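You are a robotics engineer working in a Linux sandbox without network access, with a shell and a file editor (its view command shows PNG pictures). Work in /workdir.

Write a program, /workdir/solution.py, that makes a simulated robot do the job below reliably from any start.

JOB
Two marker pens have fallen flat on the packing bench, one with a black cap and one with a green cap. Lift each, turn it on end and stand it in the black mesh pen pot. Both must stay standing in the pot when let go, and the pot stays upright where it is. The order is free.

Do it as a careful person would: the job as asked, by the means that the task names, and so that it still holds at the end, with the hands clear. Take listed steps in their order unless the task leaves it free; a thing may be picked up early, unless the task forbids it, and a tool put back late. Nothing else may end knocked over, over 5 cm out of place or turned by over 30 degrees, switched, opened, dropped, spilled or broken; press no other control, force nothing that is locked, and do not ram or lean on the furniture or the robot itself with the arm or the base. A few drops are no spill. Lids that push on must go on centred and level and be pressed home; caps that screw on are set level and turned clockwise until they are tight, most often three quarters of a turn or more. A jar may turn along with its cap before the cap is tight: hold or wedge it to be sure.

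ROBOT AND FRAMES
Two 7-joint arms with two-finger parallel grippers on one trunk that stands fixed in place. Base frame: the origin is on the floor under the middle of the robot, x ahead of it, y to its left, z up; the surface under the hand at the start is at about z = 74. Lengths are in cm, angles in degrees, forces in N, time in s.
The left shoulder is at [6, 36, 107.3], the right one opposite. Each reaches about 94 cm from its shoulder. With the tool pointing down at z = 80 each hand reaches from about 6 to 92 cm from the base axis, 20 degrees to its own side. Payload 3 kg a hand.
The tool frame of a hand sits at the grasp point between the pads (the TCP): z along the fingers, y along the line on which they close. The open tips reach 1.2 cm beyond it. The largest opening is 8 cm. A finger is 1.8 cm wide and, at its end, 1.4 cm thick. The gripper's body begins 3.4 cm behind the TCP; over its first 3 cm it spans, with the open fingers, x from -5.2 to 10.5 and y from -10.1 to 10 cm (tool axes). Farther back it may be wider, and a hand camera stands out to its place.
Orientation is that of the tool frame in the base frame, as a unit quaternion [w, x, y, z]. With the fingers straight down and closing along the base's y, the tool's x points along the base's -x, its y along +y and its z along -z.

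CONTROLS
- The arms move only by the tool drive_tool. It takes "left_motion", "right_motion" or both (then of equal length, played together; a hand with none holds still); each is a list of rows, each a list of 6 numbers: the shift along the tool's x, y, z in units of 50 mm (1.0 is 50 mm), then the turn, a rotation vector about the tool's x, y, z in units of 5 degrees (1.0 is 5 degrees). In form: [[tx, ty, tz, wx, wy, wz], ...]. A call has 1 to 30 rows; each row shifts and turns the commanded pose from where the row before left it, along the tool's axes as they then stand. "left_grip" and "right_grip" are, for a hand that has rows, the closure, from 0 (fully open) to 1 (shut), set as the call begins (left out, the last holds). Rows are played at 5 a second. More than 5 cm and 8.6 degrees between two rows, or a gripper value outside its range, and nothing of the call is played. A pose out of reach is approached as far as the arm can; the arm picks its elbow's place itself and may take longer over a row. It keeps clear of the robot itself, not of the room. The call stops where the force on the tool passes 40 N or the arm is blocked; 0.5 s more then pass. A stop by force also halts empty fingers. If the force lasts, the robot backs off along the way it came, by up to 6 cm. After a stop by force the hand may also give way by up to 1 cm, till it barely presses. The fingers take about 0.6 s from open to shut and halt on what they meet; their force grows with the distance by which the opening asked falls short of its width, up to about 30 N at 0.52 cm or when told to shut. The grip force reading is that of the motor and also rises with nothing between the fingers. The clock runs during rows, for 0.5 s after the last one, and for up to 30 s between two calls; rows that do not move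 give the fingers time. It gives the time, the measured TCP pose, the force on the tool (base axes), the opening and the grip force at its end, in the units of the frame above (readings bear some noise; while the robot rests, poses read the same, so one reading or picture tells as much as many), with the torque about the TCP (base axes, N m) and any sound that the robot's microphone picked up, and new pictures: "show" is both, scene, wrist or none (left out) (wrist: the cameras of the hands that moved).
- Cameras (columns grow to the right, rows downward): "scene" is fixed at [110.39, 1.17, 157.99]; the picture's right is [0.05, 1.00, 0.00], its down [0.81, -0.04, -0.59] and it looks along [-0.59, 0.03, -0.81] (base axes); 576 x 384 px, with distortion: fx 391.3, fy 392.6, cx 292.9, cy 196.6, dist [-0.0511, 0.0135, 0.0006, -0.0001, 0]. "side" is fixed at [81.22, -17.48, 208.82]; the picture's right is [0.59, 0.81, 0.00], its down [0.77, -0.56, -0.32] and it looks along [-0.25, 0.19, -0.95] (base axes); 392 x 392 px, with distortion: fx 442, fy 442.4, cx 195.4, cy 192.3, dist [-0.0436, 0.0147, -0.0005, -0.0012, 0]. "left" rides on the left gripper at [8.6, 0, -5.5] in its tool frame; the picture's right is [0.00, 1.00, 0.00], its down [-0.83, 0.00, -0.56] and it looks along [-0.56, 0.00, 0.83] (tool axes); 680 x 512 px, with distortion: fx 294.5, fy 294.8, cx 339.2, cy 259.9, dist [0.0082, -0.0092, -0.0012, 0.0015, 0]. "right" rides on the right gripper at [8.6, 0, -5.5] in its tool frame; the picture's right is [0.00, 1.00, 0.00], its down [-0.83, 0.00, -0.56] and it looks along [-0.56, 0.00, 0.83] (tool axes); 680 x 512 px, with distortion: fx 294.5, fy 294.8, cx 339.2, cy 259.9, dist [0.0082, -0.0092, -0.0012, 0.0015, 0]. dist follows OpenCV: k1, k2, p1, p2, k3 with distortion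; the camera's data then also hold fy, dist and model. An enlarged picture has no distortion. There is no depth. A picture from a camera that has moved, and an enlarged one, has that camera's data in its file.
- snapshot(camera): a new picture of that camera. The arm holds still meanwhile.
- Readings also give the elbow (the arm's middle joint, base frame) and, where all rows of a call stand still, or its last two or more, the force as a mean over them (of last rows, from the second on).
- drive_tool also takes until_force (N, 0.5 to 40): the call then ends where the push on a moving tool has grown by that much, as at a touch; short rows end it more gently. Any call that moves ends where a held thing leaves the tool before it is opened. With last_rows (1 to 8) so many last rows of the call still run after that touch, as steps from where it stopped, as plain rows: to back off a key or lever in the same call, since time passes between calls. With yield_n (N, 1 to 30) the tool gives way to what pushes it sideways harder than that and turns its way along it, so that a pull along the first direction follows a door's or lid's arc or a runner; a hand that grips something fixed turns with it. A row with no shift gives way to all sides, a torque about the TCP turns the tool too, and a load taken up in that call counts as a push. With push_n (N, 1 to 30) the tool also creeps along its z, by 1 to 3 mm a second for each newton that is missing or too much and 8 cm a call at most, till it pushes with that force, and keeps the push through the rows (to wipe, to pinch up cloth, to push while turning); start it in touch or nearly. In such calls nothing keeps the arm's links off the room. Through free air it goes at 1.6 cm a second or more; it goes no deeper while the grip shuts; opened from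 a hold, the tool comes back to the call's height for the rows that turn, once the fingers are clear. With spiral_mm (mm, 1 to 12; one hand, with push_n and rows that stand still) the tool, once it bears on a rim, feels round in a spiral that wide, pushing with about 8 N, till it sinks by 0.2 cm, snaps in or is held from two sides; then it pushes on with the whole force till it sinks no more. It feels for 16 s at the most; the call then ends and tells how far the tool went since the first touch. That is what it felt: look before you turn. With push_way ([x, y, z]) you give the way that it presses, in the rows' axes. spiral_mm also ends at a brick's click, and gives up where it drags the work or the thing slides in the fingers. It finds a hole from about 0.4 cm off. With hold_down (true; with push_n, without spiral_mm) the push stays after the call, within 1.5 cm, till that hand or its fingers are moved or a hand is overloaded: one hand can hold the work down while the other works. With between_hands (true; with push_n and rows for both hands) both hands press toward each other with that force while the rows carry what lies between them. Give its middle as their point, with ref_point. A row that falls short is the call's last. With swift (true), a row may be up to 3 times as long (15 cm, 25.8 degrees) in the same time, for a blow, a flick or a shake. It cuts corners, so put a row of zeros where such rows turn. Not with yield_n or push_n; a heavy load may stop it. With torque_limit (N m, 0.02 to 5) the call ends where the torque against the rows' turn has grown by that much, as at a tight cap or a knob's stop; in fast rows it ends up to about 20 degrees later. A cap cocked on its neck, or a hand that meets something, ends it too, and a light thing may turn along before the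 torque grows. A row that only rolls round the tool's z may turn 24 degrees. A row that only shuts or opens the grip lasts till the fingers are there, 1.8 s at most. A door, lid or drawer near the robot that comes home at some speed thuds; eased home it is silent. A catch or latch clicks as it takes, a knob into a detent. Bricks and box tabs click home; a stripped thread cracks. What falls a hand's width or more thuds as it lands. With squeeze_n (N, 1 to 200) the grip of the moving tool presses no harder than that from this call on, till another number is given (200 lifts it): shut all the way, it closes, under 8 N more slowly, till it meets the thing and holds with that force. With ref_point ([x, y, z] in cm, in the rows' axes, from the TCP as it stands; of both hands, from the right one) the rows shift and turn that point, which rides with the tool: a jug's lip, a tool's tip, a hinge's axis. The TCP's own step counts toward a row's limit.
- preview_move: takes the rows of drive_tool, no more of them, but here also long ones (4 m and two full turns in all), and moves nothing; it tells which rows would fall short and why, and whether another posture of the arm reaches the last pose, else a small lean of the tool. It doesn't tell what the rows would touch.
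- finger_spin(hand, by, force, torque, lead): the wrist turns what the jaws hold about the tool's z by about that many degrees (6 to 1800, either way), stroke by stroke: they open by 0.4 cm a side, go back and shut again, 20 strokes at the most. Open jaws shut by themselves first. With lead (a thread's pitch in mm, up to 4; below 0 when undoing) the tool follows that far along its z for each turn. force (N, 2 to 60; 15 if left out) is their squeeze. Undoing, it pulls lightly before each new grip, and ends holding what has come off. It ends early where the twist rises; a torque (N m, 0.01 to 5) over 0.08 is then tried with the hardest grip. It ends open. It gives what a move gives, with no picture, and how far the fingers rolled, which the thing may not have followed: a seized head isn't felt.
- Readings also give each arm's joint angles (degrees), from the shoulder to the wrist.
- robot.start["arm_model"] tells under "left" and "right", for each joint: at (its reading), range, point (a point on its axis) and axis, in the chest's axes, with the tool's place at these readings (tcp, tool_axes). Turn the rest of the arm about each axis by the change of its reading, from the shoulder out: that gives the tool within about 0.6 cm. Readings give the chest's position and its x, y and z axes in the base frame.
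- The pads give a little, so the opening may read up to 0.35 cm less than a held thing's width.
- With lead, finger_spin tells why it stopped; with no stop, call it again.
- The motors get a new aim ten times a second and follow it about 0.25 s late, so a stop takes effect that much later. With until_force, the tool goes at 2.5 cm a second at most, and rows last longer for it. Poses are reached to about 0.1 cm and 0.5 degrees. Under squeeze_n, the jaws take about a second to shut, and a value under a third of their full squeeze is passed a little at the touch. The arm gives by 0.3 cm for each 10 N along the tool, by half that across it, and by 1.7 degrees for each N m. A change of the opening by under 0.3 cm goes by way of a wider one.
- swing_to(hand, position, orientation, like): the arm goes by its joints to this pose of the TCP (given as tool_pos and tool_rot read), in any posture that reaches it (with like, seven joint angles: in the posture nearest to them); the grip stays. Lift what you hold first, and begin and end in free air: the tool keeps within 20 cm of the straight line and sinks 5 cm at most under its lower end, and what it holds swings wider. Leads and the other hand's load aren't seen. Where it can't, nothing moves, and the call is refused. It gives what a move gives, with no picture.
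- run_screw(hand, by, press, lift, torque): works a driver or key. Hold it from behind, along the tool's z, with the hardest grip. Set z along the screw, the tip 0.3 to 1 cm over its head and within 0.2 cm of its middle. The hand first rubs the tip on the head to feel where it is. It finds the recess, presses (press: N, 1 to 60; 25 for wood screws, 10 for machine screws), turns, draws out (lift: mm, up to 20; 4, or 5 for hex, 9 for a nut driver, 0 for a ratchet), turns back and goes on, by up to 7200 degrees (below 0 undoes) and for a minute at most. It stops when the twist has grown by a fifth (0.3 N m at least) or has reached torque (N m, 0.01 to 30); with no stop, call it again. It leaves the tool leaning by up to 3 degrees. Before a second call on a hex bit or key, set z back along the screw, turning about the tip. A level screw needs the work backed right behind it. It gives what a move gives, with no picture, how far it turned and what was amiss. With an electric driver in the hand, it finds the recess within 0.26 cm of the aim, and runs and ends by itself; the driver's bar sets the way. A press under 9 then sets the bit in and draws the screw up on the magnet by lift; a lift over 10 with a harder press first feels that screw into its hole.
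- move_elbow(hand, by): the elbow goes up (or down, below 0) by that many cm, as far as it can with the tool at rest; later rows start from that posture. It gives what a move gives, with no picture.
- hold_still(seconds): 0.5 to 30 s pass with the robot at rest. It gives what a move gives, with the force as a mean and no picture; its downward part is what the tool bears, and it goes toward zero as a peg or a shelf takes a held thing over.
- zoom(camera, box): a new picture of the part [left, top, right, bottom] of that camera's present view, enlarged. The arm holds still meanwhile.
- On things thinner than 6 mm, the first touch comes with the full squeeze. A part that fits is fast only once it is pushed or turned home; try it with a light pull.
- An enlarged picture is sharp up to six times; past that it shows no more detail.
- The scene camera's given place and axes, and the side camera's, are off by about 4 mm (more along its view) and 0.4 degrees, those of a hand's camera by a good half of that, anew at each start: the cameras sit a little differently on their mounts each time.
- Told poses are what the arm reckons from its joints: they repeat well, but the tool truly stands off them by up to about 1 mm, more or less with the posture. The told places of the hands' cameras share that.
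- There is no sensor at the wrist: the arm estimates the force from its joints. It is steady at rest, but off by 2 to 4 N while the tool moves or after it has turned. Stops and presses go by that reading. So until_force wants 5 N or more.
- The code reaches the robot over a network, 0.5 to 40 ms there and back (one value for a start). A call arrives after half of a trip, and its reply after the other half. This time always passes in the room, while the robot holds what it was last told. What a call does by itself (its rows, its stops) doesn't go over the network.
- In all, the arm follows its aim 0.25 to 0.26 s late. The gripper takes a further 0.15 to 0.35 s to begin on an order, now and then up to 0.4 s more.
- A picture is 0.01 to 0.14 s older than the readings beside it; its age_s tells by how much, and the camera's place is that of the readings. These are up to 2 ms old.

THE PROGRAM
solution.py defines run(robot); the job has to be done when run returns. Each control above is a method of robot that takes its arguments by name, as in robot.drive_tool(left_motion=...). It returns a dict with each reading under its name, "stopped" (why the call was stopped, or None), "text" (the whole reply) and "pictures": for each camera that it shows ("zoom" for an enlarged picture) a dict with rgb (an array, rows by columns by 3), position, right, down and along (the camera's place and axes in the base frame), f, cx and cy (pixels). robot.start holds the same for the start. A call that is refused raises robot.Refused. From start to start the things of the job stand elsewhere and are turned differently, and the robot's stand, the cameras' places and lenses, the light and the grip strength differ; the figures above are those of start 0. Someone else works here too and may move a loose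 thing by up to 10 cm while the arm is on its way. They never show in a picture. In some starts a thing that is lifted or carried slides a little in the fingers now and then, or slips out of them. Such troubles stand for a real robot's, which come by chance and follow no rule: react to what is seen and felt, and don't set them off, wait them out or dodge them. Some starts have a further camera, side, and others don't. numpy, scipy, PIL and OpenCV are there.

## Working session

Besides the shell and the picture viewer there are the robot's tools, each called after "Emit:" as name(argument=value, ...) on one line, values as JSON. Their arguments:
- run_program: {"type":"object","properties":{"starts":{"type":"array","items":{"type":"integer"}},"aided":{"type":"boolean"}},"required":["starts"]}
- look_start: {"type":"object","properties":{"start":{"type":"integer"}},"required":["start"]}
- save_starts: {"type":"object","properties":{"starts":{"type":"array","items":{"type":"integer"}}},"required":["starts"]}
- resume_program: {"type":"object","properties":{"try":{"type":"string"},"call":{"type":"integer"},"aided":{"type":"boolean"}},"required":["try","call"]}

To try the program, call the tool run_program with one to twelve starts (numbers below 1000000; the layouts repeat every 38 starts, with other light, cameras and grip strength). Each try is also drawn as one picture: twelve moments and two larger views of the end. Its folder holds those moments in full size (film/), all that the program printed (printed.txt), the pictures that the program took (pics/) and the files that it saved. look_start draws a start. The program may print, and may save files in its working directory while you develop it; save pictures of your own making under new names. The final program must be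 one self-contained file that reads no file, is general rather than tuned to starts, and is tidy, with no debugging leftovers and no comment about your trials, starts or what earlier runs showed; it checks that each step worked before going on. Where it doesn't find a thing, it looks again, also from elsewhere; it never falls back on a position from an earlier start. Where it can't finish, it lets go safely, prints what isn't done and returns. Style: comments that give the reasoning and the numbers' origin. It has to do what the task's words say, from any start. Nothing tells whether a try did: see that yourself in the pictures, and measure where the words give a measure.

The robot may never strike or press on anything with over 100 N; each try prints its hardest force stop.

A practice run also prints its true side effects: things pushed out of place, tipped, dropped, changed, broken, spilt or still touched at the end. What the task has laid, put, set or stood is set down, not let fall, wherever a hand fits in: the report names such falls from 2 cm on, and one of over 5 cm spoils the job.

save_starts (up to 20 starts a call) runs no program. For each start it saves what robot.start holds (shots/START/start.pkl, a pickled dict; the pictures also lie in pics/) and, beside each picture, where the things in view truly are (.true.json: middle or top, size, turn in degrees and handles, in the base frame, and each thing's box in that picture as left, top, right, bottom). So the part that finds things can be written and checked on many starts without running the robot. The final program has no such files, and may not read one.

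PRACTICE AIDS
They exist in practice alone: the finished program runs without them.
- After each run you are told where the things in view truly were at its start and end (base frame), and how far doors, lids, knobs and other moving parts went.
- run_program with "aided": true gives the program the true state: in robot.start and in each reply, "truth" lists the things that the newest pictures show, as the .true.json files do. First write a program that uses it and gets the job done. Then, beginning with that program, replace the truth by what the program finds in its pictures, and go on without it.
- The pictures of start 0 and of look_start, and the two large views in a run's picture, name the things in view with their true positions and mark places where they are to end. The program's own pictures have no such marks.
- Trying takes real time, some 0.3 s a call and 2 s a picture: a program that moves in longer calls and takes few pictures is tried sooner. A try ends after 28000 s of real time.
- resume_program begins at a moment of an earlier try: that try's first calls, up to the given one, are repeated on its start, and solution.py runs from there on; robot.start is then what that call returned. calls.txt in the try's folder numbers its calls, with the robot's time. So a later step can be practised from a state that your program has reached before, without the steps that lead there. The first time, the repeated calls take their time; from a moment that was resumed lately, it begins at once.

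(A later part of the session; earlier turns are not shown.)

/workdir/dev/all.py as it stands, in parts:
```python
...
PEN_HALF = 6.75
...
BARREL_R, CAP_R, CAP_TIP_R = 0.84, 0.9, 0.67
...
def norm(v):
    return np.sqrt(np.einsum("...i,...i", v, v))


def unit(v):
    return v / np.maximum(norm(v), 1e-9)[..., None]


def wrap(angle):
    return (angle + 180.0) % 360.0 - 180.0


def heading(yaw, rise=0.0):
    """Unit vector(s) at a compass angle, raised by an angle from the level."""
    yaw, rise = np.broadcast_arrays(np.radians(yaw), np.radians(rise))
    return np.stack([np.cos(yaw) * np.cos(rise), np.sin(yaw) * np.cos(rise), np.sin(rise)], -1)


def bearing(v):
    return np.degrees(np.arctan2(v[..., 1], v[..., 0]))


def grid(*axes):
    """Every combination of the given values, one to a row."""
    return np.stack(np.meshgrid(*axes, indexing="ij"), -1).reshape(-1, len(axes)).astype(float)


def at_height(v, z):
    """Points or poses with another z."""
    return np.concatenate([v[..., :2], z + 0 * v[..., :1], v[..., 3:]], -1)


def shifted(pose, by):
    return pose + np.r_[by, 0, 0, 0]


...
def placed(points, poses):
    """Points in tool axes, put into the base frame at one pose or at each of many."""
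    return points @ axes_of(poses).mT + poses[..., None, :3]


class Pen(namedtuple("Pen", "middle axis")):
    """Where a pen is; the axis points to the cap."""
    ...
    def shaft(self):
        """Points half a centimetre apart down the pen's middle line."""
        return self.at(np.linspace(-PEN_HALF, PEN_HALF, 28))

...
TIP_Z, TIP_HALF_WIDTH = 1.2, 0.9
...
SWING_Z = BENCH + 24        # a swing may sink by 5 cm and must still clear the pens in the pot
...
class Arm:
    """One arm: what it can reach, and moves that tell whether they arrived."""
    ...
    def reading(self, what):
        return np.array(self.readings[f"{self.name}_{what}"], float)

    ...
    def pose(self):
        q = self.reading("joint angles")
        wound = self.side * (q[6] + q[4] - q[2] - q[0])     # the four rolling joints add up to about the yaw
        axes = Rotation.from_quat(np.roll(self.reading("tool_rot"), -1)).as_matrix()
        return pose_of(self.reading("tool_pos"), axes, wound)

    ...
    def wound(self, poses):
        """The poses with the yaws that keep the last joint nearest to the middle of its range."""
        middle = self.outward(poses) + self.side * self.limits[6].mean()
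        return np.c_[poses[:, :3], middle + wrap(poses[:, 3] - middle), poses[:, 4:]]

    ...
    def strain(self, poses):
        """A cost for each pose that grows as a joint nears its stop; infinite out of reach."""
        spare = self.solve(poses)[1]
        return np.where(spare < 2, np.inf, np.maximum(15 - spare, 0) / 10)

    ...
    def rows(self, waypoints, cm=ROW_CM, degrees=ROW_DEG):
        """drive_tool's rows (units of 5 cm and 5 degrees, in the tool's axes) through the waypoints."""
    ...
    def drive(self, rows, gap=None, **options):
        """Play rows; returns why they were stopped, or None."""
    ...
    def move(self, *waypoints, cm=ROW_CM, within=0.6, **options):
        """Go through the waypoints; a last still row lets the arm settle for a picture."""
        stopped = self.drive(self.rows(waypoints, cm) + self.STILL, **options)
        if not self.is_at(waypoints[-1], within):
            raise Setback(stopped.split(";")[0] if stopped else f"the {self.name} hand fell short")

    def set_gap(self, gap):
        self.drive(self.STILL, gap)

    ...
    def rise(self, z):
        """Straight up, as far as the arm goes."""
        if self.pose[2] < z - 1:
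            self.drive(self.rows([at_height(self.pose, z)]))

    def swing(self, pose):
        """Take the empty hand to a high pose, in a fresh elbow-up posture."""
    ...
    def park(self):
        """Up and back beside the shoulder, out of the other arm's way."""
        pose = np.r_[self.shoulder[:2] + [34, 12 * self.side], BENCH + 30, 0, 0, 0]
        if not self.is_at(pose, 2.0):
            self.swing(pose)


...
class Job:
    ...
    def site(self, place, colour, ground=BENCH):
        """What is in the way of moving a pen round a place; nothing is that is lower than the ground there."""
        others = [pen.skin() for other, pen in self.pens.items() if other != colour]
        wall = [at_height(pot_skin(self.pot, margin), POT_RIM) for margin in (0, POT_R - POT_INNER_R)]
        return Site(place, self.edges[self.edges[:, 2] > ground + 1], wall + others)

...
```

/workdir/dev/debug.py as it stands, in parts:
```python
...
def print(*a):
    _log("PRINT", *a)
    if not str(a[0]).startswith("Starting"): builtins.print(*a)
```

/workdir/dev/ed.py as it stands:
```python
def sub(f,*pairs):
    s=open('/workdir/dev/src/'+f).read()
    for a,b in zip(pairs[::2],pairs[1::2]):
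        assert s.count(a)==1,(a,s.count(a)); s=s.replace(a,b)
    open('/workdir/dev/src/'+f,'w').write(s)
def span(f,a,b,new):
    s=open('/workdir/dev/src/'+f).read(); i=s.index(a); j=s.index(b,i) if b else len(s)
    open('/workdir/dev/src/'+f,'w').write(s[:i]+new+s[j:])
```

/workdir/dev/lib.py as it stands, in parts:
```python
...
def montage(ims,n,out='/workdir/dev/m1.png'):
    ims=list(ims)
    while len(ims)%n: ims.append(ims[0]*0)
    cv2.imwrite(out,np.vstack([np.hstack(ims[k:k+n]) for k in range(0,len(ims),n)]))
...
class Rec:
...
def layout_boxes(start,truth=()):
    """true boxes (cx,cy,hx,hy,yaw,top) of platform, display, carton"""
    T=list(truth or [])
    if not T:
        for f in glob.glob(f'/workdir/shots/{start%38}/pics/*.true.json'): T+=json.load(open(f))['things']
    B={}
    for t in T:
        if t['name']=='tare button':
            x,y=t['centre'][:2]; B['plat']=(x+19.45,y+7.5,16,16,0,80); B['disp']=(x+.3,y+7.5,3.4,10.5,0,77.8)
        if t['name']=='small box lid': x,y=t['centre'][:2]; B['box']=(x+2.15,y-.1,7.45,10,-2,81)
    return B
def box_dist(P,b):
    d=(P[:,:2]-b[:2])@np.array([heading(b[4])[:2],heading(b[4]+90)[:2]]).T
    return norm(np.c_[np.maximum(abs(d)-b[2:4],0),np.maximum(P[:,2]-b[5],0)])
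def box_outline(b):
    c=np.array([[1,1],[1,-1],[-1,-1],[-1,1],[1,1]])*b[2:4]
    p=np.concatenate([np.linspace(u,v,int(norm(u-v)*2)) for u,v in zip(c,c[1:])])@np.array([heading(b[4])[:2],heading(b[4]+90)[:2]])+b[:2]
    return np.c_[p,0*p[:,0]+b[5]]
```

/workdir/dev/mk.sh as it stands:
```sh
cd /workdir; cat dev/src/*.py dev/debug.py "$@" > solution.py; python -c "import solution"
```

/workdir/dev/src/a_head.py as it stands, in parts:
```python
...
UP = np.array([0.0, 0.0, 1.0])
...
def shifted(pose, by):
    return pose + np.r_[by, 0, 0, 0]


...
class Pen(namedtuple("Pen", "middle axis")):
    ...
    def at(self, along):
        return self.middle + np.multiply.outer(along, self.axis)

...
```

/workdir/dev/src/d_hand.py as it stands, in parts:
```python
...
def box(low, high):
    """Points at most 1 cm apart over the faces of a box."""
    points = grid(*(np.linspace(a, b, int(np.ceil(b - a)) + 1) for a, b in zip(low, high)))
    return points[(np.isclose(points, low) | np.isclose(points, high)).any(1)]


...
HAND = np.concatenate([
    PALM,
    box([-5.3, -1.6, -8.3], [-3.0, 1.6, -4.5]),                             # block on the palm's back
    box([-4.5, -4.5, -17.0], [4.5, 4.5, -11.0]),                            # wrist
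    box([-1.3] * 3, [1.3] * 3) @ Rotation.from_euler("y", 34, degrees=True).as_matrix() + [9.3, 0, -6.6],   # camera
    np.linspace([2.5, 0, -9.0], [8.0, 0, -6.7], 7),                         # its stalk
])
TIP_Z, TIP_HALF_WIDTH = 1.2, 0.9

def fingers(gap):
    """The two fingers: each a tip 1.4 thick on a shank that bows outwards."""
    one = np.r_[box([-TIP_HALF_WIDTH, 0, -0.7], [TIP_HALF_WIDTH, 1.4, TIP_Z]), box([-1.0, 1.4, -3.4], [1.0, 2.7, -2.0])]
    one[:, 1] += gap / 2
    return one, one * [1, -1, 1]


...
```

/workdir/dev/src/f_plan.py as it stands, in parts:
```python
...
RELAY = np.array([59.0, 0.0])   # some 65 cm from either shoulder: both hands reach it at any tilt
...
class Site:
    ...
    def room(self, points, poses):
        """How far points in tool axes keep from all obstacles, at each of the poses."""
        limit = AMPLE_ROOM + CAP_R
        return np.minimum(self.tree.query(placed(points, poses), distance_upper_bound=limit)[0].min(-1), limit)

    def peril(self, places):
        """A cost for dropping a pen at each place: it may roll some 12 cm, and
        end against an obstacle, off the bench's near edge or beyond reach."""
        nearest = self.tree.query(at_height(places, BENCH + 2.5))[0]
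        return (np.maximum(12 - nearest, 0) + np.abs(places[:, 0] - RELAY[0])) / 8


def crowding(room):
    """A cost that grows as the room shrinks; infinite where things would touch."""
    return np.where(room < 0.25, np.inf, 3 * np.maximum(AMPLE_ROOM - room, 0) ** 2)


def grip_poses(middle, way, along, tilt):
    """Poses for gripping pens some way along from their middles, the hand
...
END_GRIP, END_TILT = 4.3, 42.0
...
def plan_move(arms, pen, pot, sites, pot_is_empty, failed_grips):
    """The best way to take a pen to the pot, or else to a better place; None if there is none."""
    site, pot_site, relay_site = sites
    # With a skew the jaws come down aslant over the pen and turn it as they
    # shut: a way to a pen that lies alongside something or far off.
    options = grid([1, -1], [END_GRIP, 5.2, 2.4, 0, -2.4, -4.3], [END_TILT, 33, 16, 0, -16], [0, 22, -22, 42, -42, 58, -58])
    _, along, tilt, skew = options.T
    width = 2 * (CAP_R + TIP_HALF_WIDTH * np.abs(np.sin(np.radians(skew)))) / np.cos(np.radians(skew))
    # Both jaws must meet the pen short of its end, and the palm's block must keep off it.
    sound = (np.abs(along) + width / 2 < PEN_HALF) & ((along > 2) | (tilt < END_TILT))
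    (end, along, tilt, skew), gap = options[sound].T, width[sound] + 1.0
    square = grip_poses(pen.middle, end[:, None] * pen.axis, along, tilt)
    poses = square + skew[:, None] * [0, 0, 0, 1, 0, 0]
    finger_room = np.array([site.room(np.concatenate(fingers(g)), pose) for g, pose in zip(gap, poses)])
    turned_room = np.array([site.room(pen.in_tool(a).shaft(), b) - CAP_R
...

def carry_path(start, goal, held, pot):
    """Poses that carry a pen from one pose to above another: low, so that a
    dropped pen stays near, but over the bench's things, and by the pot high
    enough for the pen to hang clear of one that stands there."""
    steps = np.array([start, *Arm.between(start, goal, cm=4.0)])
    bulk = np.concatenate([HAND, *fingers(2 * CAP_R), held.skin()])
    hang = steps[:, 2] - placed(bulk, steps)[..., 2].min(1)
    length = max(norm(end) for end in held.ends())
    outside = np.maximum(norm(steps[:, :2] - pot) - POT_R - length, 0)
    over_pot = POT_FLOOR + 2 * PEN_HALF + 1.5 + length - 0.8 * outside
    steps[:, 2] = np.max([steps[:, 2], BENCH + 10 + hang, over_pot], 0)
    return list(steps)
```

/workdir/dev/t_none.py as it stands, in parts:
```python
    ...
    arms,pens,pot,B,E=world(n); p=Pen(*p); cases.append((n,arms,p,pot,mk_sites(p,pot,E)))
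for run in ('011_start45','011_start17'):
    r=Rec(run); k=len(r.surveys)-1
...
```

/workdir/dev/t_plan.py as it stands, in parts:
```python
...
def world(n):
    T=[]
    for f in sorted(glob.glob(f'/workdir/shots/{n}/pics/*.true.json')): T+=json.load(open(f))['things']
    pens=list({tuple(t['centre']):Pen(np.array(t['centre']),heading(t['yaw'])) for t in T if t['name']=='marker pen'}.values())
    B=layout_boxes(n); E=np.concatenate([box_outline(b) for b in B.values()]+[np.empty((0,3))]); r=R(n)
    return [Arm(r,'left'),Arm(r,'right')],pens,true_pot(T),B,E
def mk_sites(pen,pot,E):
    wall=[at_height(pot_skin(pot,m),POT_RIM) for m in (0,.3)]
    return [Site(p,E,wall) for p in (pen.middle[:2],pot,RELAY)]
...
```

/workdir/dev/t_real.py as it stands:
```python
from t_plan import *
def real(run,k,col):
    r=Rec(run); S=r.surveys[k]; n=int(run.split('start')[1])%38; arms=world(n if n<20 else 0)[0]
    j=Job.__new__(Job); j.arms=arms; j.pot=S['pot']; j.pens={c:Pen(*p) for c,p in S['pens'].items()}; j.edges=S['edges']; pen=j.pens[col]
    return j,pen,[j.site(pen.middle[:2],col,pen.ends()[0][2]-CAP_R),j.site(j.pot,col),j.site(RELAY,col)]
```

View /workdir/dev/m1.png

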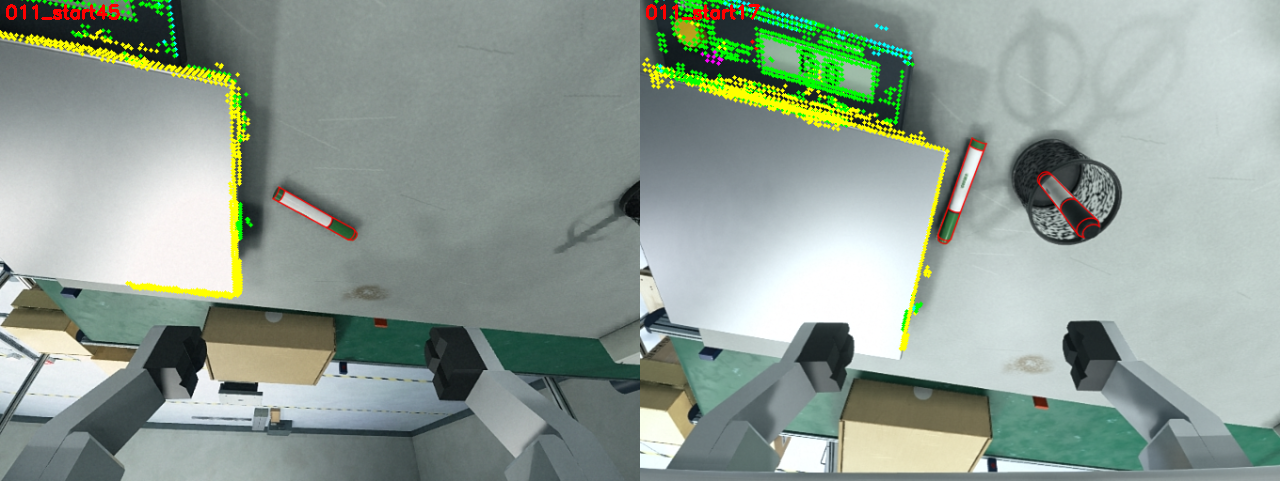

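```bash
cd /workdir/dev && python - <<'E'
from ed import *
sub('f_plan.py','''def carry_path(''','''def plan_push(arms, pen, site):
    """The best way to push a pen that no grip reaches towards the open with the
    shut fingertips: the arm, its first pose and its last. None if there is none."""
    # Pushed along at an end or across at its middle, a pen goes straight. These tilts keep camera and palm above it.
    turn, length, yaw, tilt = grid([0, 90, 180, 270], [3, 6, 10], range(0, 360, 15), [-20, 0, 16, 33]).T
    way = heading(bearing(pen.axis) + turn)
    play = 0.7
    tips = TIP_HALF_WIDTH * np.abs(np.cos(np.radians(yaw - turn))) + TIP_THICKNESS * np.abs(np.sin(np.radians(yaw - turn)))
    behind = pen.middle - (np.where(turn % 180, CAP_R, PEN_HALF) + play + tips)[:, None] * way
    first = grip_poses(behind, heading(bearing(pen.axis) + yaw), TIP_Z * np.sin(np.radians(tilt)), tilt)
    stroke = np.c_[(play + length)[:, None] * way, 0 * way]
    shifts, which = np.unique(length[:, None] * way, axis=0, return_inverse=True)
    shafts = pen.shaft() + shifts[:, None]
    gain = np.array([site.peril(pen.shaft()).mean() - site.peril(shaft).mean() for shaft in shafts])
    ...


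def carry_path(''')
E
sed -n 1,40p t_plan.py >/dev/null; cat > t_hard.py <<'E'
# collect pens for which there is no grip plan
from t_plan import *
def job(n):
    arms,pens,pot,B,E=world(n); rg=np.random.default_rng(1000+n); out=[]; tot={}
    def gap(p): return min([box_dist(p.shaft(),b).min() for b in B.values()]+[norm(p.shaft()[:,:2]-pot).min()-4])
    for kind,k in (('moved',40),('drop',30)):
        c=0
        while c<k:
            if kind=='moved':
                p=pens[c%len(pens)]; p=Pen(p.middle+rg.uniform(5,10)*heading(rg.uniform(0,360)),heading(bearing(p.axis)+rg.uniform(-10,10)))
            else: p=Pen(np.r_[pot,74.9]+[-5,rg.uniform(-7,7),0]+rg.uniform(2,13)*heading(rg.uniform(0,360)),heading(rg.uniform(0,360)))
            if gap(p)<1 or p.middle[0]<42: continue
            c+=1
            if gap(p)>5 and p.middle[0]<83: continue
            if plan_move(arms,p,pot,mk_sites(p,pot,E),True,[]) is None: out.append((n,kind,tuple(p),'none',0))
    return out
if __name__=='__main__':
    from multiprocessing import Pool
    O=sum(Pool(2).map(job,range(20),1),[]); pickle.dump(O,open('hard.pkl','wb')); print(len(O),sum(o[1]=='moved' for o in O))
E
python - <<'E'
from ed import *
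sub('f_plan.py','''    options = grid([1, -1], [END_GRIP, 5.2, 2.4, 0, -2.4, -4.3], [END_TILT, 33, 16, 0, -16], [0, 22, -22, 42, -42, 58, -58])
''','''    options = grid([1, -1], [END_GRIP, 5.2, 5.8, 2.4, 0, -2.4, -4.3, -5.8], [END_TILT, 33, 16, 0, -16],
                   [0, 22, -22, 42, -42, 58, -58])
''')
E
python - <<'E'
from lib import *
for n in range(20): print(n,list(layout_boxes(n)),end='; ')
E
time timeout 570 python t_hard.py
```

```text
0 ['plat', 'disp']; 1 ['box']; 2 ['box']; 3 ['plat', 'disp', 'box']; 4 []; 5 ['plat', 'disp', 'box']; 6 ['box']; 7 []; 8 ['plat', 'disp']; 9 ['plat', 'disp']; 10 []; 11 ['plat', 'disp']; 12 ['plat', 'disp', 'box']; 13 ['box', 'plat', 'disp']; 14 ['plat', 'disp']; 15 ['plat', 'disp']; 16 ['box']; 17 ['plat', 'disp']; 18 []; 19 ['box', 'plat', 'disp']; 39 6
real	9m16.103s
user	17m47.166s
sys	0m2.655s
```

```bash
cd /workdir/dev && python - <<'E'
import glob,pickle,json
L={n:{} for n in range(20)}
for n in L:
    for f in glob.glob(f'/workdir/shots/{n}/pics/*.true.json'):
        for t in json.load(open(f))['things']: L[n][t['name']]=t
for d in glob.glob('/workdir/runs/*/rec.pkl'):
    n=int(d.split('start')[1].split('/')[0])%38
    try:
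        for l in pickle.load(open(d,'rb'))['looks']:
            for t in l['truth'] or []: L[n][t['name']]=t
    except Exception as e: pass
pickle.dump(L,open('layouts.pkl','wb')); print({n:('tare button' in L[n],'small box lid' in L[n]) for n in L})
s=open('lib.py').read()
s=s.replace("""        for f in glob.glob(f'/workdir/shots/{start%38}/pics/*.true.json'): T+=json.load(open(f))['things']""","""        T=list(pickle.load(open('/workdir/dev/layouts.pkl','rb'))[start%38].values())""")
open('lib.py','w').write(s)
from ed import *
span('f_plan.py','def plan_push','def carry_path','''def plan_push(arms, pen, site):
    """The best way to push a pen that no grip reaches towards the open with the
    shut fingertips: the arm, its first pose and its last. None if there is none."""
    yaw, tilt = grid(range(0, 360, 15), [-20, 0, 16, 33]).T     # tilts that keep the camera and the palm above the pen
    bulk, shaft, play = np.concatenate([HAND, *fingers(0.0)]), pen.shaft(), 0.7
    choices = []
    # Pushed along at an end, or across at its middle, a pen goes about straight.
    for turn, length in product((0, 90, 180, 270), (3, 6, 10)):
        way = heading(bearing(pen.axis) + turn)
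        gain = site.peril(shaft).mean() - site.peril(shaft + length * way).mean()
        passed = site.tree.query(np.linspace(shaft, shaft + length * way, 11))[0].min(1)
        if gain < 0.1 or passed.min() < min(passed[0] - 0.15, CAP_R + 0.25):
            continue
        tips = np.abs(heading(yaw - turn)) @ [TIP_HALF_WIDTH, TIP_THICKNESS, 0]
        behind = pen.middle - np.outer((CAP_R if turn % 180 else PEN_HALF) + play + tips, way)
        poses = grip_poses(behind, heading(bearing(pen.axis) + yaw), TIP_Z * np.sin(np.radians(tilt)), tilt)
        stroke = (play + length) * way
        cost = crowding(np.min([site.room(bulk, shifted(poses, part * stroke)) for part in np.linspace(0, 1, 6)], 0))
        for arm in arms:
            first = arm.wound(poses)
            last = shifted(first, stroke)
            total = cost - 3 * gain + np.max([arm.strain(p) for p in (at_height(first, SWING_Z), first, last)], 0)
            choices += [(total[i], arm, first[i], last[i]) for i in np.flatnonzero(np.isfinite(total))]
    return min(choices, key=lambda choice: choice[0])[1:] if choices else None


''')
sub('d_hand.py','TIP_Z, TIP_HALF_WIDTH = 1.2, 0.9','TIP_Z, TIP_HALF_WIDTH, TIP_THICKNESS = 1.2, 0.9, 1.4',
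'''    """The two fingers: each a tip 1.4 thick on a shank that bows outwards."""
    one = np.r_[box([-TIP_HALF_WIDTH, 0, -0.7], [TIP_HALF_WIDTH, 1.4, TIP_Z]), box([-1.0, 1.4, -3.4], [1.0, 2.7, -2.0])]
''','''    """The two fingers: each a tip on a shank that bows outwards."""
    one = np.r_[box([-TIP_HALF_WIDTH, 0, -0.7], [TIP_HALF_WIDTH, TIP_THICKNESS, TIP_Z]),
                box([-1.0, 1.4, -3.4], [1.0, 2.7, -2.0])]
''')
E
cat > t_push.py <<'E'
from t_real import *
def cases():
    C=[]
    for n,kind,p,_,t in pickle.load(open('hard.pkl','rb')): C.append((n,kind,p))
    return C+[('011_start45',0,0),('011_start17',0,0)]
def job(c):
    n,kind,p=c
    if isinstance(n,str):
        jb,p,sites=real(n,len(Rec(n).surveys)-1,'green'); arms,pot=jb.arms,jb.pot; S=lambda p:[jb.site(q,'green') for q in (p.middle[:2],pot,RELAY)]; B=layout_boxes(int(n.split('start')[1]))
    else:
        arms,pens,pot,B,E=world(n); p=Pen(*p); S=lambda p:mk_sites(p,pot,E)
    im=np.full((170,170,3),255,np.uint8); im[0]=im[:,0]=150; p0=p
    u=lambda P:np.ascontiguousarray((85-(P[...,1::-1]-p0.middle[1::-1])*4).astype('i'))
    for b in B.values(): cv2.fillPoly(im,[u(box_outline(b))],(150,150,150))
    cv2.circle(im,tuple(u(pot).tolist()),16,(0,0,0),2); cv2.polylines(im,[u(p.shaft())],False,(0,150,0),6)
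    res='none'
    for k in range(4):
        if plan_move(arms,p,pot,S(p),True,[]): res=f'ok{k}'; break
        push=plan_push(arms,p,S(p)[0])
        if push is None: break
        arm,a,b=push; d=b[:3]-a[:3]; p=Pen(p.middle+d-0.7*unit(d),p.axis)
        cv2.polylines(im,[u(p.shaft())],False,(0,255,0),2); cv2.arrowedLine(im,tuple(u(a).tolist()),tuple(u(b).tolist()),(255,0,0),2)
        cv2.polylines(im,[u(placed(np.array([[0,10,-4],[0,-10,-4],[0,0,-4],[9,0,-6.]]),a))],False,(255,0,255),1)
    cv2.putText(im,f"{str(n)[-2:]}{str(kind)[0]} {p0.middle[0]:.0f},{p0.middle[1]:.0f} {res}",(3,14),0,0.5,(0,0,255) if res=='none' else (0,0,0),1)
    return res,im
if __name__=='__main__':
    from multiprocessing import Pool
    from collections import Counter
    O=Pool(2).map(job,cases(),1); print(Counter(o[0] for o in O)); montage([o[1] for o in O][-48:],8)
E
time python t_push.py
```

```text
{0: (True, True), 1: (True, True), 2: (True, True), 3: (True, True), 4: (True, True), 5: (True, True), 6: (True, True), 7: (True, True), 8: (True, True), 9: (True, True), 10: (True, True), 11: (True, True), 12: (True, True), 13: (True, True), 14: (True, True), 15: (True, True), 16: (True, True), 17: (True, True), 18: (True, True), 19: (True, True)}
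Counter({'none': 37, 'ok1': 4})
real	1m14.941s
user	2m23.093s
sys	0m0.956s
```

View /workdir/dev/m1.png

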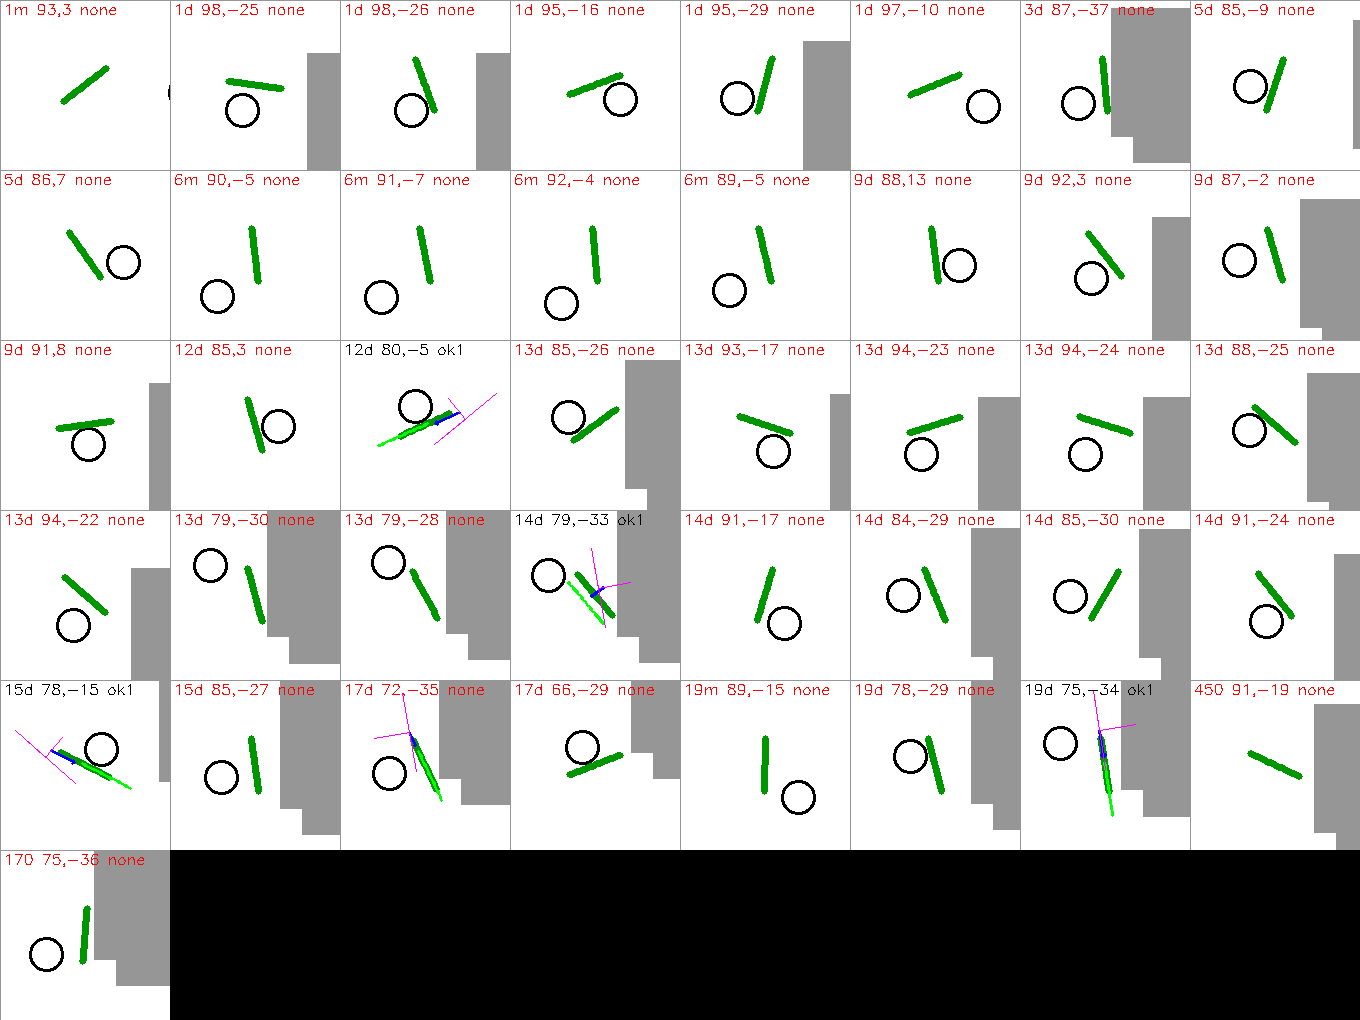

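```bash
cd /workdir/dev && python - <<'E'
from t_plan import *
arms=world(0)[0]; a=arms[0]
print(a.joint_points, a.rest_tcp)
S=np.arange(70,102,0.5)
for z in (75.7,98):
  print('z',z,' rel yaw:',list(range(-210,150,30)))
  for pitch in (30,16,0,-16,-33,-42,-55):
    row=[]
    for ry in range(-210,150,30):
        P=np.c_[a.shoulder[:2]+S[:,None]*heading(-20)[:2],0*S+z,0*S-20+ry,0*S+pitch,0*S]
        ok=np.isfinite(a.strain(P)); row.append(S[ok].max() if ok.any() else 0)
    print(pitch,np.array(row))
E
```

```text
[[  6.    35.98 107.3 ]
 [  6.    35.98 107.3 ]
 [  3.72  36.23 138.82]
 [ 11.8   34.71 139.41]
 [ 45.51  28.49 120.23]
 [ 45.51  28.49 120.23]
 [ 54.17  26.91 109.53]] [54.16 26.92 99.52]
z 75.7  rel yaw: [-210, -180, -150, -120, -90, -60, -30, 0, 30, 60, 90, 120]
30 [ 0.   0.   0.  73.5 78.5 83.5 86.5 87.5 86.5 83.5 78.5 70.5]
16 [74.5 74.  74.5 76.5 79.5 82.  83.5 84.5 83.5 82.  79.5 75. ]
0 [79.5 79.5 79.5 79.5 79.5 79.5 79.5 79.5 79.5 79.5 79.5 79.5]
-16 [83.  84.5 83.5 82.  79.5 76.5 74.5 74.  74.5 76.5 79.5 82. ]
-33 [85.  87.5 87.  83.5 78.5 72.5  0.   0.   0.  72.5 78.5 83.5]
-42 [84.5 88.5 87.5 84.  77.5 70.5  0.   0.   0.  70.5 77.5 84. ]
-55 [81.5 88.5 88.5 84.  76.   0.   0.   0.   0.   0.  76.  84. ]
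z 98  rel yaw: [-210, -180, -150, -120, -90, -60, -30, 0, 30, 60, 90, 120]
30 [ 0.   0.   0.  73.5 79.  84.5 88.  89.5 88.  84.5 79.  72. ]
16 [74.  73.  74.  76.5 79.5 82.5 84.5 85.5 84.5 82.5 79.5 75.5]
0 [79.5 79.5 79.5 79.5 79.5 79.5 79.5 79.5 79.5 79.5 79.5 79.5]
-16 [84.  85.5 84.5 82.5 79.5 76.5 74.  73.  74.  76.5 79.5 82.5]
-33 [87.5 90.  89.  85.  79.  73.   0.   0.   0.  73.  79.  85. ]
-42 [88.5 92.  90.5 86.  79.  71.   0.   0.   0.  71.  79.  86. ]
-55 [88.  93.5 92.5 87.  78.5  0.   0.   0.   0.   0.  78.5 87. ]
```

```bash
cd /workdir/dev && cp src/f_plan.py f_plan_push.bak && python - <<'E'
from ed import *
span('f_plan.py','def plan_push','def carry_path','''def plan_slide(arms, pen, site):
    """The best way to slide a pen that no grip reaches towards the open, under
    the shut fingertips: the arm, its first pose and its last, or None. That
    only works lengthwise, but it leaves the hand free to turn and lean."""
    angles = grid([0], [0], [0], range(0, 360, 15), [-33, -16, 0, 25], [-22, 0, 22])
    tips = placed(np.concatenate(fingers(0.0)), angles)
    lowest = tips[..., 2] < tips[..., 2].min(1, keepdims=True) + 0.01
    touching = np.average(tips, axis=1, weights=np.repeat(lowest[..., None], 3, 2))
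    stations = np.arange(-18, 18.1, 1.5)
    poses = np.concatenate([shifted(angles, top - touching) for top in pen.at(stations) + CAP_R * UP])
    shafts = pen.shaft() + np.multiply.outer(stations, pen.axis)[:, None]
    peril = np.array([site.peril(shaft).mean() for shaft in shafts])
    berth = site.tree.query(shafts)[0].min(1)
    here = len(stations) // 2
    choices = []
    for arm in arms:
        wound = arm.wound(poses)
        cost = arm.strain(wound)
        reached = np.isfinite(cost)
        if not reached.any(): continue
        cost[reached] += crowding(site.room(np.concatenate([HAND, *fingers(0.0)]), wound[reached]))
        wound, cost = wound.reshape(len(stations), -1, 6), cost.reshape(len(stations), -1)
        for first, steps in product(range(here - 4, here + 5), range(-8, 9)):
            run = np.arange(min(steps, 0), max(steps, 0) + 1)
            gain = peril[here] - peril[here + steps]
            total = cost[first + run].max(0) - 4 * gain
            if gain > 0.15 and berth[here + run].min() > min(berth[here] - 0.15, CAP_R + 0.25) and np.isfinite(total.min()):
                choices.append((total.min(), arm, *wound[[first, first + steps], total.argmin()]))
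    return min(choices, key=lambda choice: choice[0])[1:] if choices else None


''')
sub('a_head.py','''    return pose + np.r_[by, 0, 0, 0]''','''    return pose + np.concatenate([by, 0 * by], -1)''')
s=open('t_push.py').read().replace('plan_push','plan_slide').replace('p.middle+d-0.7*unit(d)','p.middle+d'); open('t_push.py','w').write(s)
E
time python t_push.py
```

```text
Counter({'ok1': 23, 'none': 17, 'ok2': 1})
real	2m14.428s
user	4m14.806s
sys	0m4.602s
```

View /workdir/dev/m1.png

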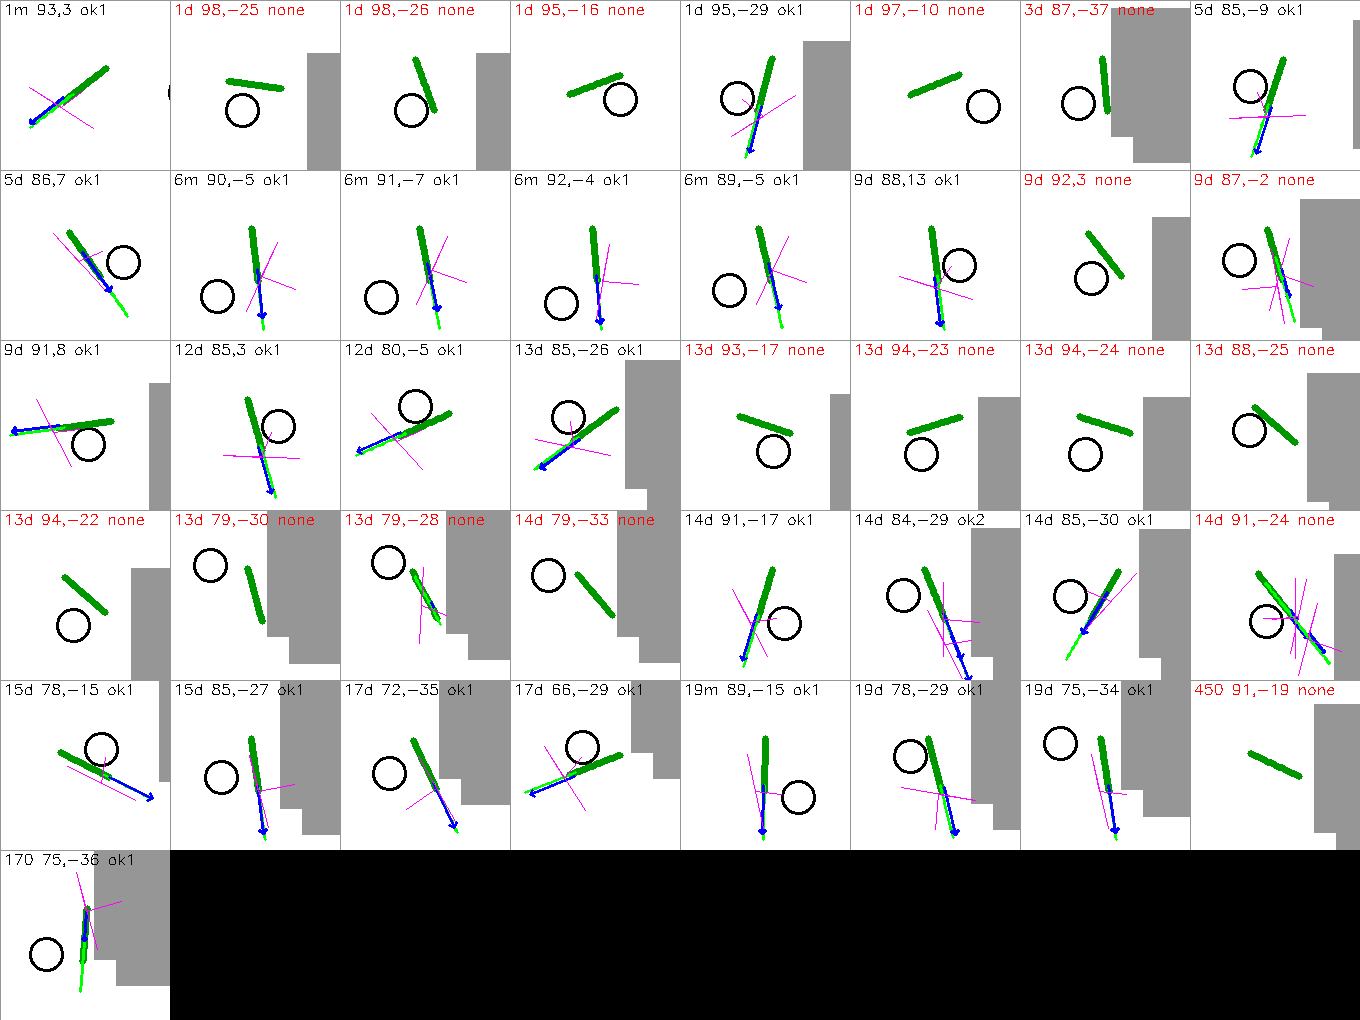

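```bash
cd /workdir && cat > dev/x_slide.py <<'E'
def _run(robot):
    arm, other = Arm(robot, "right"), Arm(robot, "left"); other.park()
    def pen():
        T = robot.snapshot(camera="right")["truth"] + robot.snapshot(camera="scene")["truth"]
        t = min([t for t in T if t['name'] == 'marker pen'], key=lambda t: norm(np.array(t['centre'][:2]) - [55, -10]))
        return Pen(at_height(np.array(t['centre']), 74.9), heading(t['yaw']))
    arm.swing(np.array([50, -10, 98, 0, 0, 0.])); arm.set_gap(0.0); p = pen()
    for k, (yaw, pitch, roll, st) in enumerate([(0, 0, 0, 0), (90, 0, 0, -5), (0, -33, 0, 5), (90, 0, 22, -5), (45, 0, 0, 5), (90, -16, 0, -5), (45, -16, 22, 5), (0, 25, 0, -5), (90, 0, 0, -5), (30, -33, 0, -5)]):
        a = np.array([0, 0, 0, bearing(p.axis) + yaw, pitch, roll]); tips = placed(np.concatenate(fingers(0.0)), a)
        low = tips[tips[:, 2] < tips[:, 2].min() + .01].mean(0); first = shifted(a, p.at(st) + CAP_R * UP - low); d = 8 * (-1) ** k
        arm.move(shifted(first, 6 * UP), shifted(first, 1 * UP))
        s = arm.drive(arm.rows([shifted(first, -0.6 * UP)], 0.1), until_force=6.0); z = arm.pose[2] - first[2]; f = arm.reading("force")
        s2 = arm.drive(arm.rows([shifted(arm.pose, d * p.axis)], 0.8)); f2 = arm.reading("force"); z2 = arm.pose[2] - first[2]
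        arm.rise(92); q = pen()
        print((yaw, pitch, roll, st), f"z {z:.2f} {z2:.2f} F {f} {f2} stop {bool(s)} {s2} asked {d} along {(q.middle-p.middle)@p.axis:.1f} aside {np.cross(p.axis,q.middle-p.middle)[2]:.1f} turn {wrap(bearing(q.axis)-bearing(p.axis)):.0f}")
        p = q
E
sh dev/mk.sh dev/x_slide.py
```

```text
(no output)
```

Emit:
run_program(starts=[78], aided=true)

```text
start 78: the program ran to its end; ended at 110 s after 65 calls; force stops 1, the hardest at 40 N; side effects: none; picture: runs/015_start78/film.png
truly, at the start (base frame, cm): marker pen middle [74.9, 36.5, 74.9], turned 40.0 degrees; pot of pens top [86.9, -8.9, 74.4], turned 50.0 degrees; marker pen middle [51.0, -7.1, 74.9], turned -17.0 degrees; pen pot middle [86.9, -8.9, 78.9], turned 50.0 degrees; relay box middle [69.0, 76.0, 76.0], turned -82.0 degrees; small box lid middle [70.9, 57.6, 79.5], turned to -0.0 degrees (shut 0.0, open 125.0); parcel scale middle [81.8, -49.5, 77.0], turned -90.0 degrees
truly, at the end (base frame, cm): marker pen middle [74.9, 36.5, 74.9], turned 40.0 degrees; pot of pens top [86.9, -8.9, 74.4], turned 50.0 degrees; marker pen middle [48.6, -12.3, 74.9], turned -34.0 degrees; small box lid middle [70.9, 57.6, 79.5], turned to -0.0 degrees (shut 0.0, open 125.0); small box middle [73.0, 57.5, 77.5], turned -92.0 degrees
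truly, parts that move: small box lid turns from 0 (shut) to 125 (open) degrees: -0 at the start, -0 to -0 on the way, -0 at the end; tare button slides from 0 (shut) to 3 (open) mm: -0 at the start, -0 to -0 on the way, -0 at the end
(0, 0, 0, 0) z -0.60 -0.62 F [-0.3  2.5 -0.5] [-1.9  0.9 -0.1] stop False None asked 8 along -0.9 aside -6.0 turn -16
(90, 0, 0, -5) z -0.07 -0.03 F [ 0.1 -0.7 -1.4] [ 1.6 -1.5 -2.2] stop True None asked -8 along -0.4 aside 0.0 turn 0
(0, -33, 0, 5) z -0.03 -0.04 F [ 0.6  0.8 -1.1] [-0.2  1.6 -1.7] stop True None asked 8 along 0.2 aside 0.0 turn 0
(90, 0, 22, -5) z -0.15 -0.10 F [0.7 0.3 2.1] [ 1.8  0.1 -0.3] stop True None asked -8 along -0.1 aside 0.0 turn 0
(45, 0, 0, 5) z -0.02 -0.06 F [-0.2 -0.7  0.5] [-0.7  0.1 -0.8] stop True None asked 8 along 0.6 aside 0.2 turn -2
(90, -16, 0, -5) z -0.16 -0.16 F [ 0.6 -0.4 -0.2] [ 1.7 -0.7 -0.7] stop True None asked -8 along -0.7 aside 0.1 turn 1
(45, -16, 22, 5) z -0.06 -0.19 F [ 0.1 -0.5 -0.7] [-0.2  0.2 -0.6] stop True None asked 8 along 0.5 aside -0.0 turn 0
(0, 25, 0, -5) z -0.11 -0.21 F [-0.6  0.3 -0.5] [ 0.2 -0.3 -0.9] stop True None asked -8 along -0.1 aside 0.1 turn 0
(90, 0, 0, -5) z -0.11 -0.03 F [-0.3 -0.5  0.7] [-0.5 -0.7 -0.1] stop True stopped in row 5 (right hand): the force on the tool passed its limit at 40 N (the readings are from after the stop); the commanded pose is now the measured one asked 8 along 0.3 aside -0.1 turn 1
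(30, -33, 0, -5) z -0.10 -0.11 F [ 0.5 -0.3  1.2] [ 1.6 -0.5 -1.2] stop True None asked -8 along -0.4 aside 0.0 turn -1
```

```bash
cd /workdir && sed -i 's/s2 = arm.drive(arm.rows(\[shifted(arm.pose, d \* p.axis)\], 0.8))/s2 = arm.drive(arm.rows([shifted(arm.pose, -0.25*UP), shifted(arm.pose, -0.25*UP), shifted(arm.pose, d * p.axis-0.25*UP)], 0.5))/' dev/x_slide.py && sh dev/mk.sh dev/x_slide.py
```

```text
(no output)
```

Emit:
run_program(starts=[78], aided=true)

```text
start 78: the program ran to its end; ended at 120 s after 65 calls; force stops 3, the hardest at 40 N; side effects: none; picture: runs/016_start78/film.png
truly, at the start (base frame, cm): marker pen middle [74.9, 36.5, 74.9], turned 40.0 degrees; pot of pens top [86.9, -8.9, 74.4], turned 50.0 degrees; marker pen middle [51.0, -7.1, 74.9], turned -17.0 degrees; pen pot middle [86.9, -8.9, 78.9], turned 50.0 degrees; relay box middle [69.0, 76.0, 76.0], turned -82.0 degrees; small box lid middle [70.9, 57.6, 79.5], turned to -0.0 degrees (shut 0.0, open 125.0); parcel scale middle [81.8, -49.5, 77.0], turned -90.0 degrees
truly, at the end (base frame, cm): marker pen middle [74.9, 36.5, 74.9], turned 40.0 degrees; pot of pens top [86.9, -8.9, 74.4], turned 50.0 degrees; marker pen middle [42.3, 0.8, 74.8], turned -17.0 degrees; small box lid middle [70.9, 57.6, 79.5], turned to -0.0 degrees (shut 0.0, open 125.0); small box middle [73.0, 57.5, 77.5], turned -92.0 degrees
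truly, parts that move: small box lid turns from 0 (shut) to 125 (open) degrees: -0 at the start, -0 to -0 on the way, -0 at the end
(0, 0, 0, 0) z -0.07 -0.09 F [0.3 2.  0.3] [-3.5  1.3  4.1] stop True None asked 8 along 7.9 aside 0.0 turn 0
(90, 0, 0, -5) z -0.11 -0.08 F [0.  0.7 0. ] [ 3.  -1.4  5.4] stop True None asked -8 along -7.5 aside -0.0 turn 0
(0, -33, 0, 5) z -0.02 -0.05 F [0.  0.3 1.3] [-2.1  1.3  5.5] stop True None asked 8 along 8.0 aside 0.1 turn 0
(90, 0, 22, -5) z -0.16 -0.13 F [-0.1 -0.7  0.8] [ 3.2 -1.4  8. ] stop True None asked -8 along -6.9 aside 0.2 turn 0
(45, 0, 0, 5) z -0.01 -0.00 F [0.4 0.3 0.6] [0.5 0.5 1. ] stop True stopped in row 9 (right hand): the force on the tool passed its limit at 40 N (the readings are from after the stop); the commanded pose is now the measured one asked 8 along 2.3 aside -0.0 turn -2
(90, -16, 0, -5) z -0.11 -0.40 F [ 1.1  0.5 -0.7] [ 1.8 -0.8 -1.5] stop True None asked -8 along -1.8 aside 0.7 turn -1
(45, -16, 22, 5) z -0.01 -0.15 F [ 1.2 -1.1  0.5] [-0.6 -0.6 -0.9] stop True stopped in row 9 (right hand): the force on the tool passed its limit at 40 N (the readings are from after the stop); the commanded pose is now the measured one asked 8 along 1.5 aside 0.5 turn 2
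(0, 25, 0, -5) z -0.11 -0.13 F [-1.4 -0.3  0.9] [ 3.7 -2.2  7.5] stop True None asked -8 along -7.7 aside -0.1 turn 0
(90, 0, 0, -5) z -0.10 -0.10 F [0.9 0.6 0.8] [0.  0.1 0.4] stop True stopped in row 5 (right hand): the force on the tool passed its limit at 40 N (the readings are from after the stop); the commanded pose is now the measured one asked 8 along 0.1 aside 0.0 turn 0
(30, -33, 0, -5) z -0.11 -0.34 F [ 0.5 -0.6  1.6] [-0.3 -0.6  5.3] stop True None asked -8 along -6.6 aside 3.3 turn 1
```

```bash
cd /workdir/dev && python - <<'E'
from ed import *
sub('f_plan.py','''    angles = grid([0], [0], [0], range(0, 360, 15), [-33, -16, 0, 25], [-22, 0, 22])
''','''    angles = np.r_[grid([0, 180], [-45, -33, -16, 0, 16, 28], [0]), grid([90, 270], [0], [-25, -12, 0, 12, 25])]
    angles = np.c_[0 * angles, angles + [bearing(pen.axis), 0, 0]]
''')
E
time python t_push.py; cp m1.png m2.png; sed -i 's/, grid(\[90, 270\], \[0\], \[-25, -12, 0, 12, 25\])\]/, grid([], [0], [-25, -12, 0, 12, 25])]/' src/f_plan.py; python t_push.py; sed -i 's/grid(\[\], \[0\], \[-25/grid([90, 270], [0], [-25/' src/f_plan.py
```

```text
Counter({'none': 26, 'ok1': 14, 'ok2': 1})
Counter({'none': 33, 'ok1': 7, 'ok2': 1})
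real	0m40.965s
user	1m17.447s
sys	0m0.543s
```

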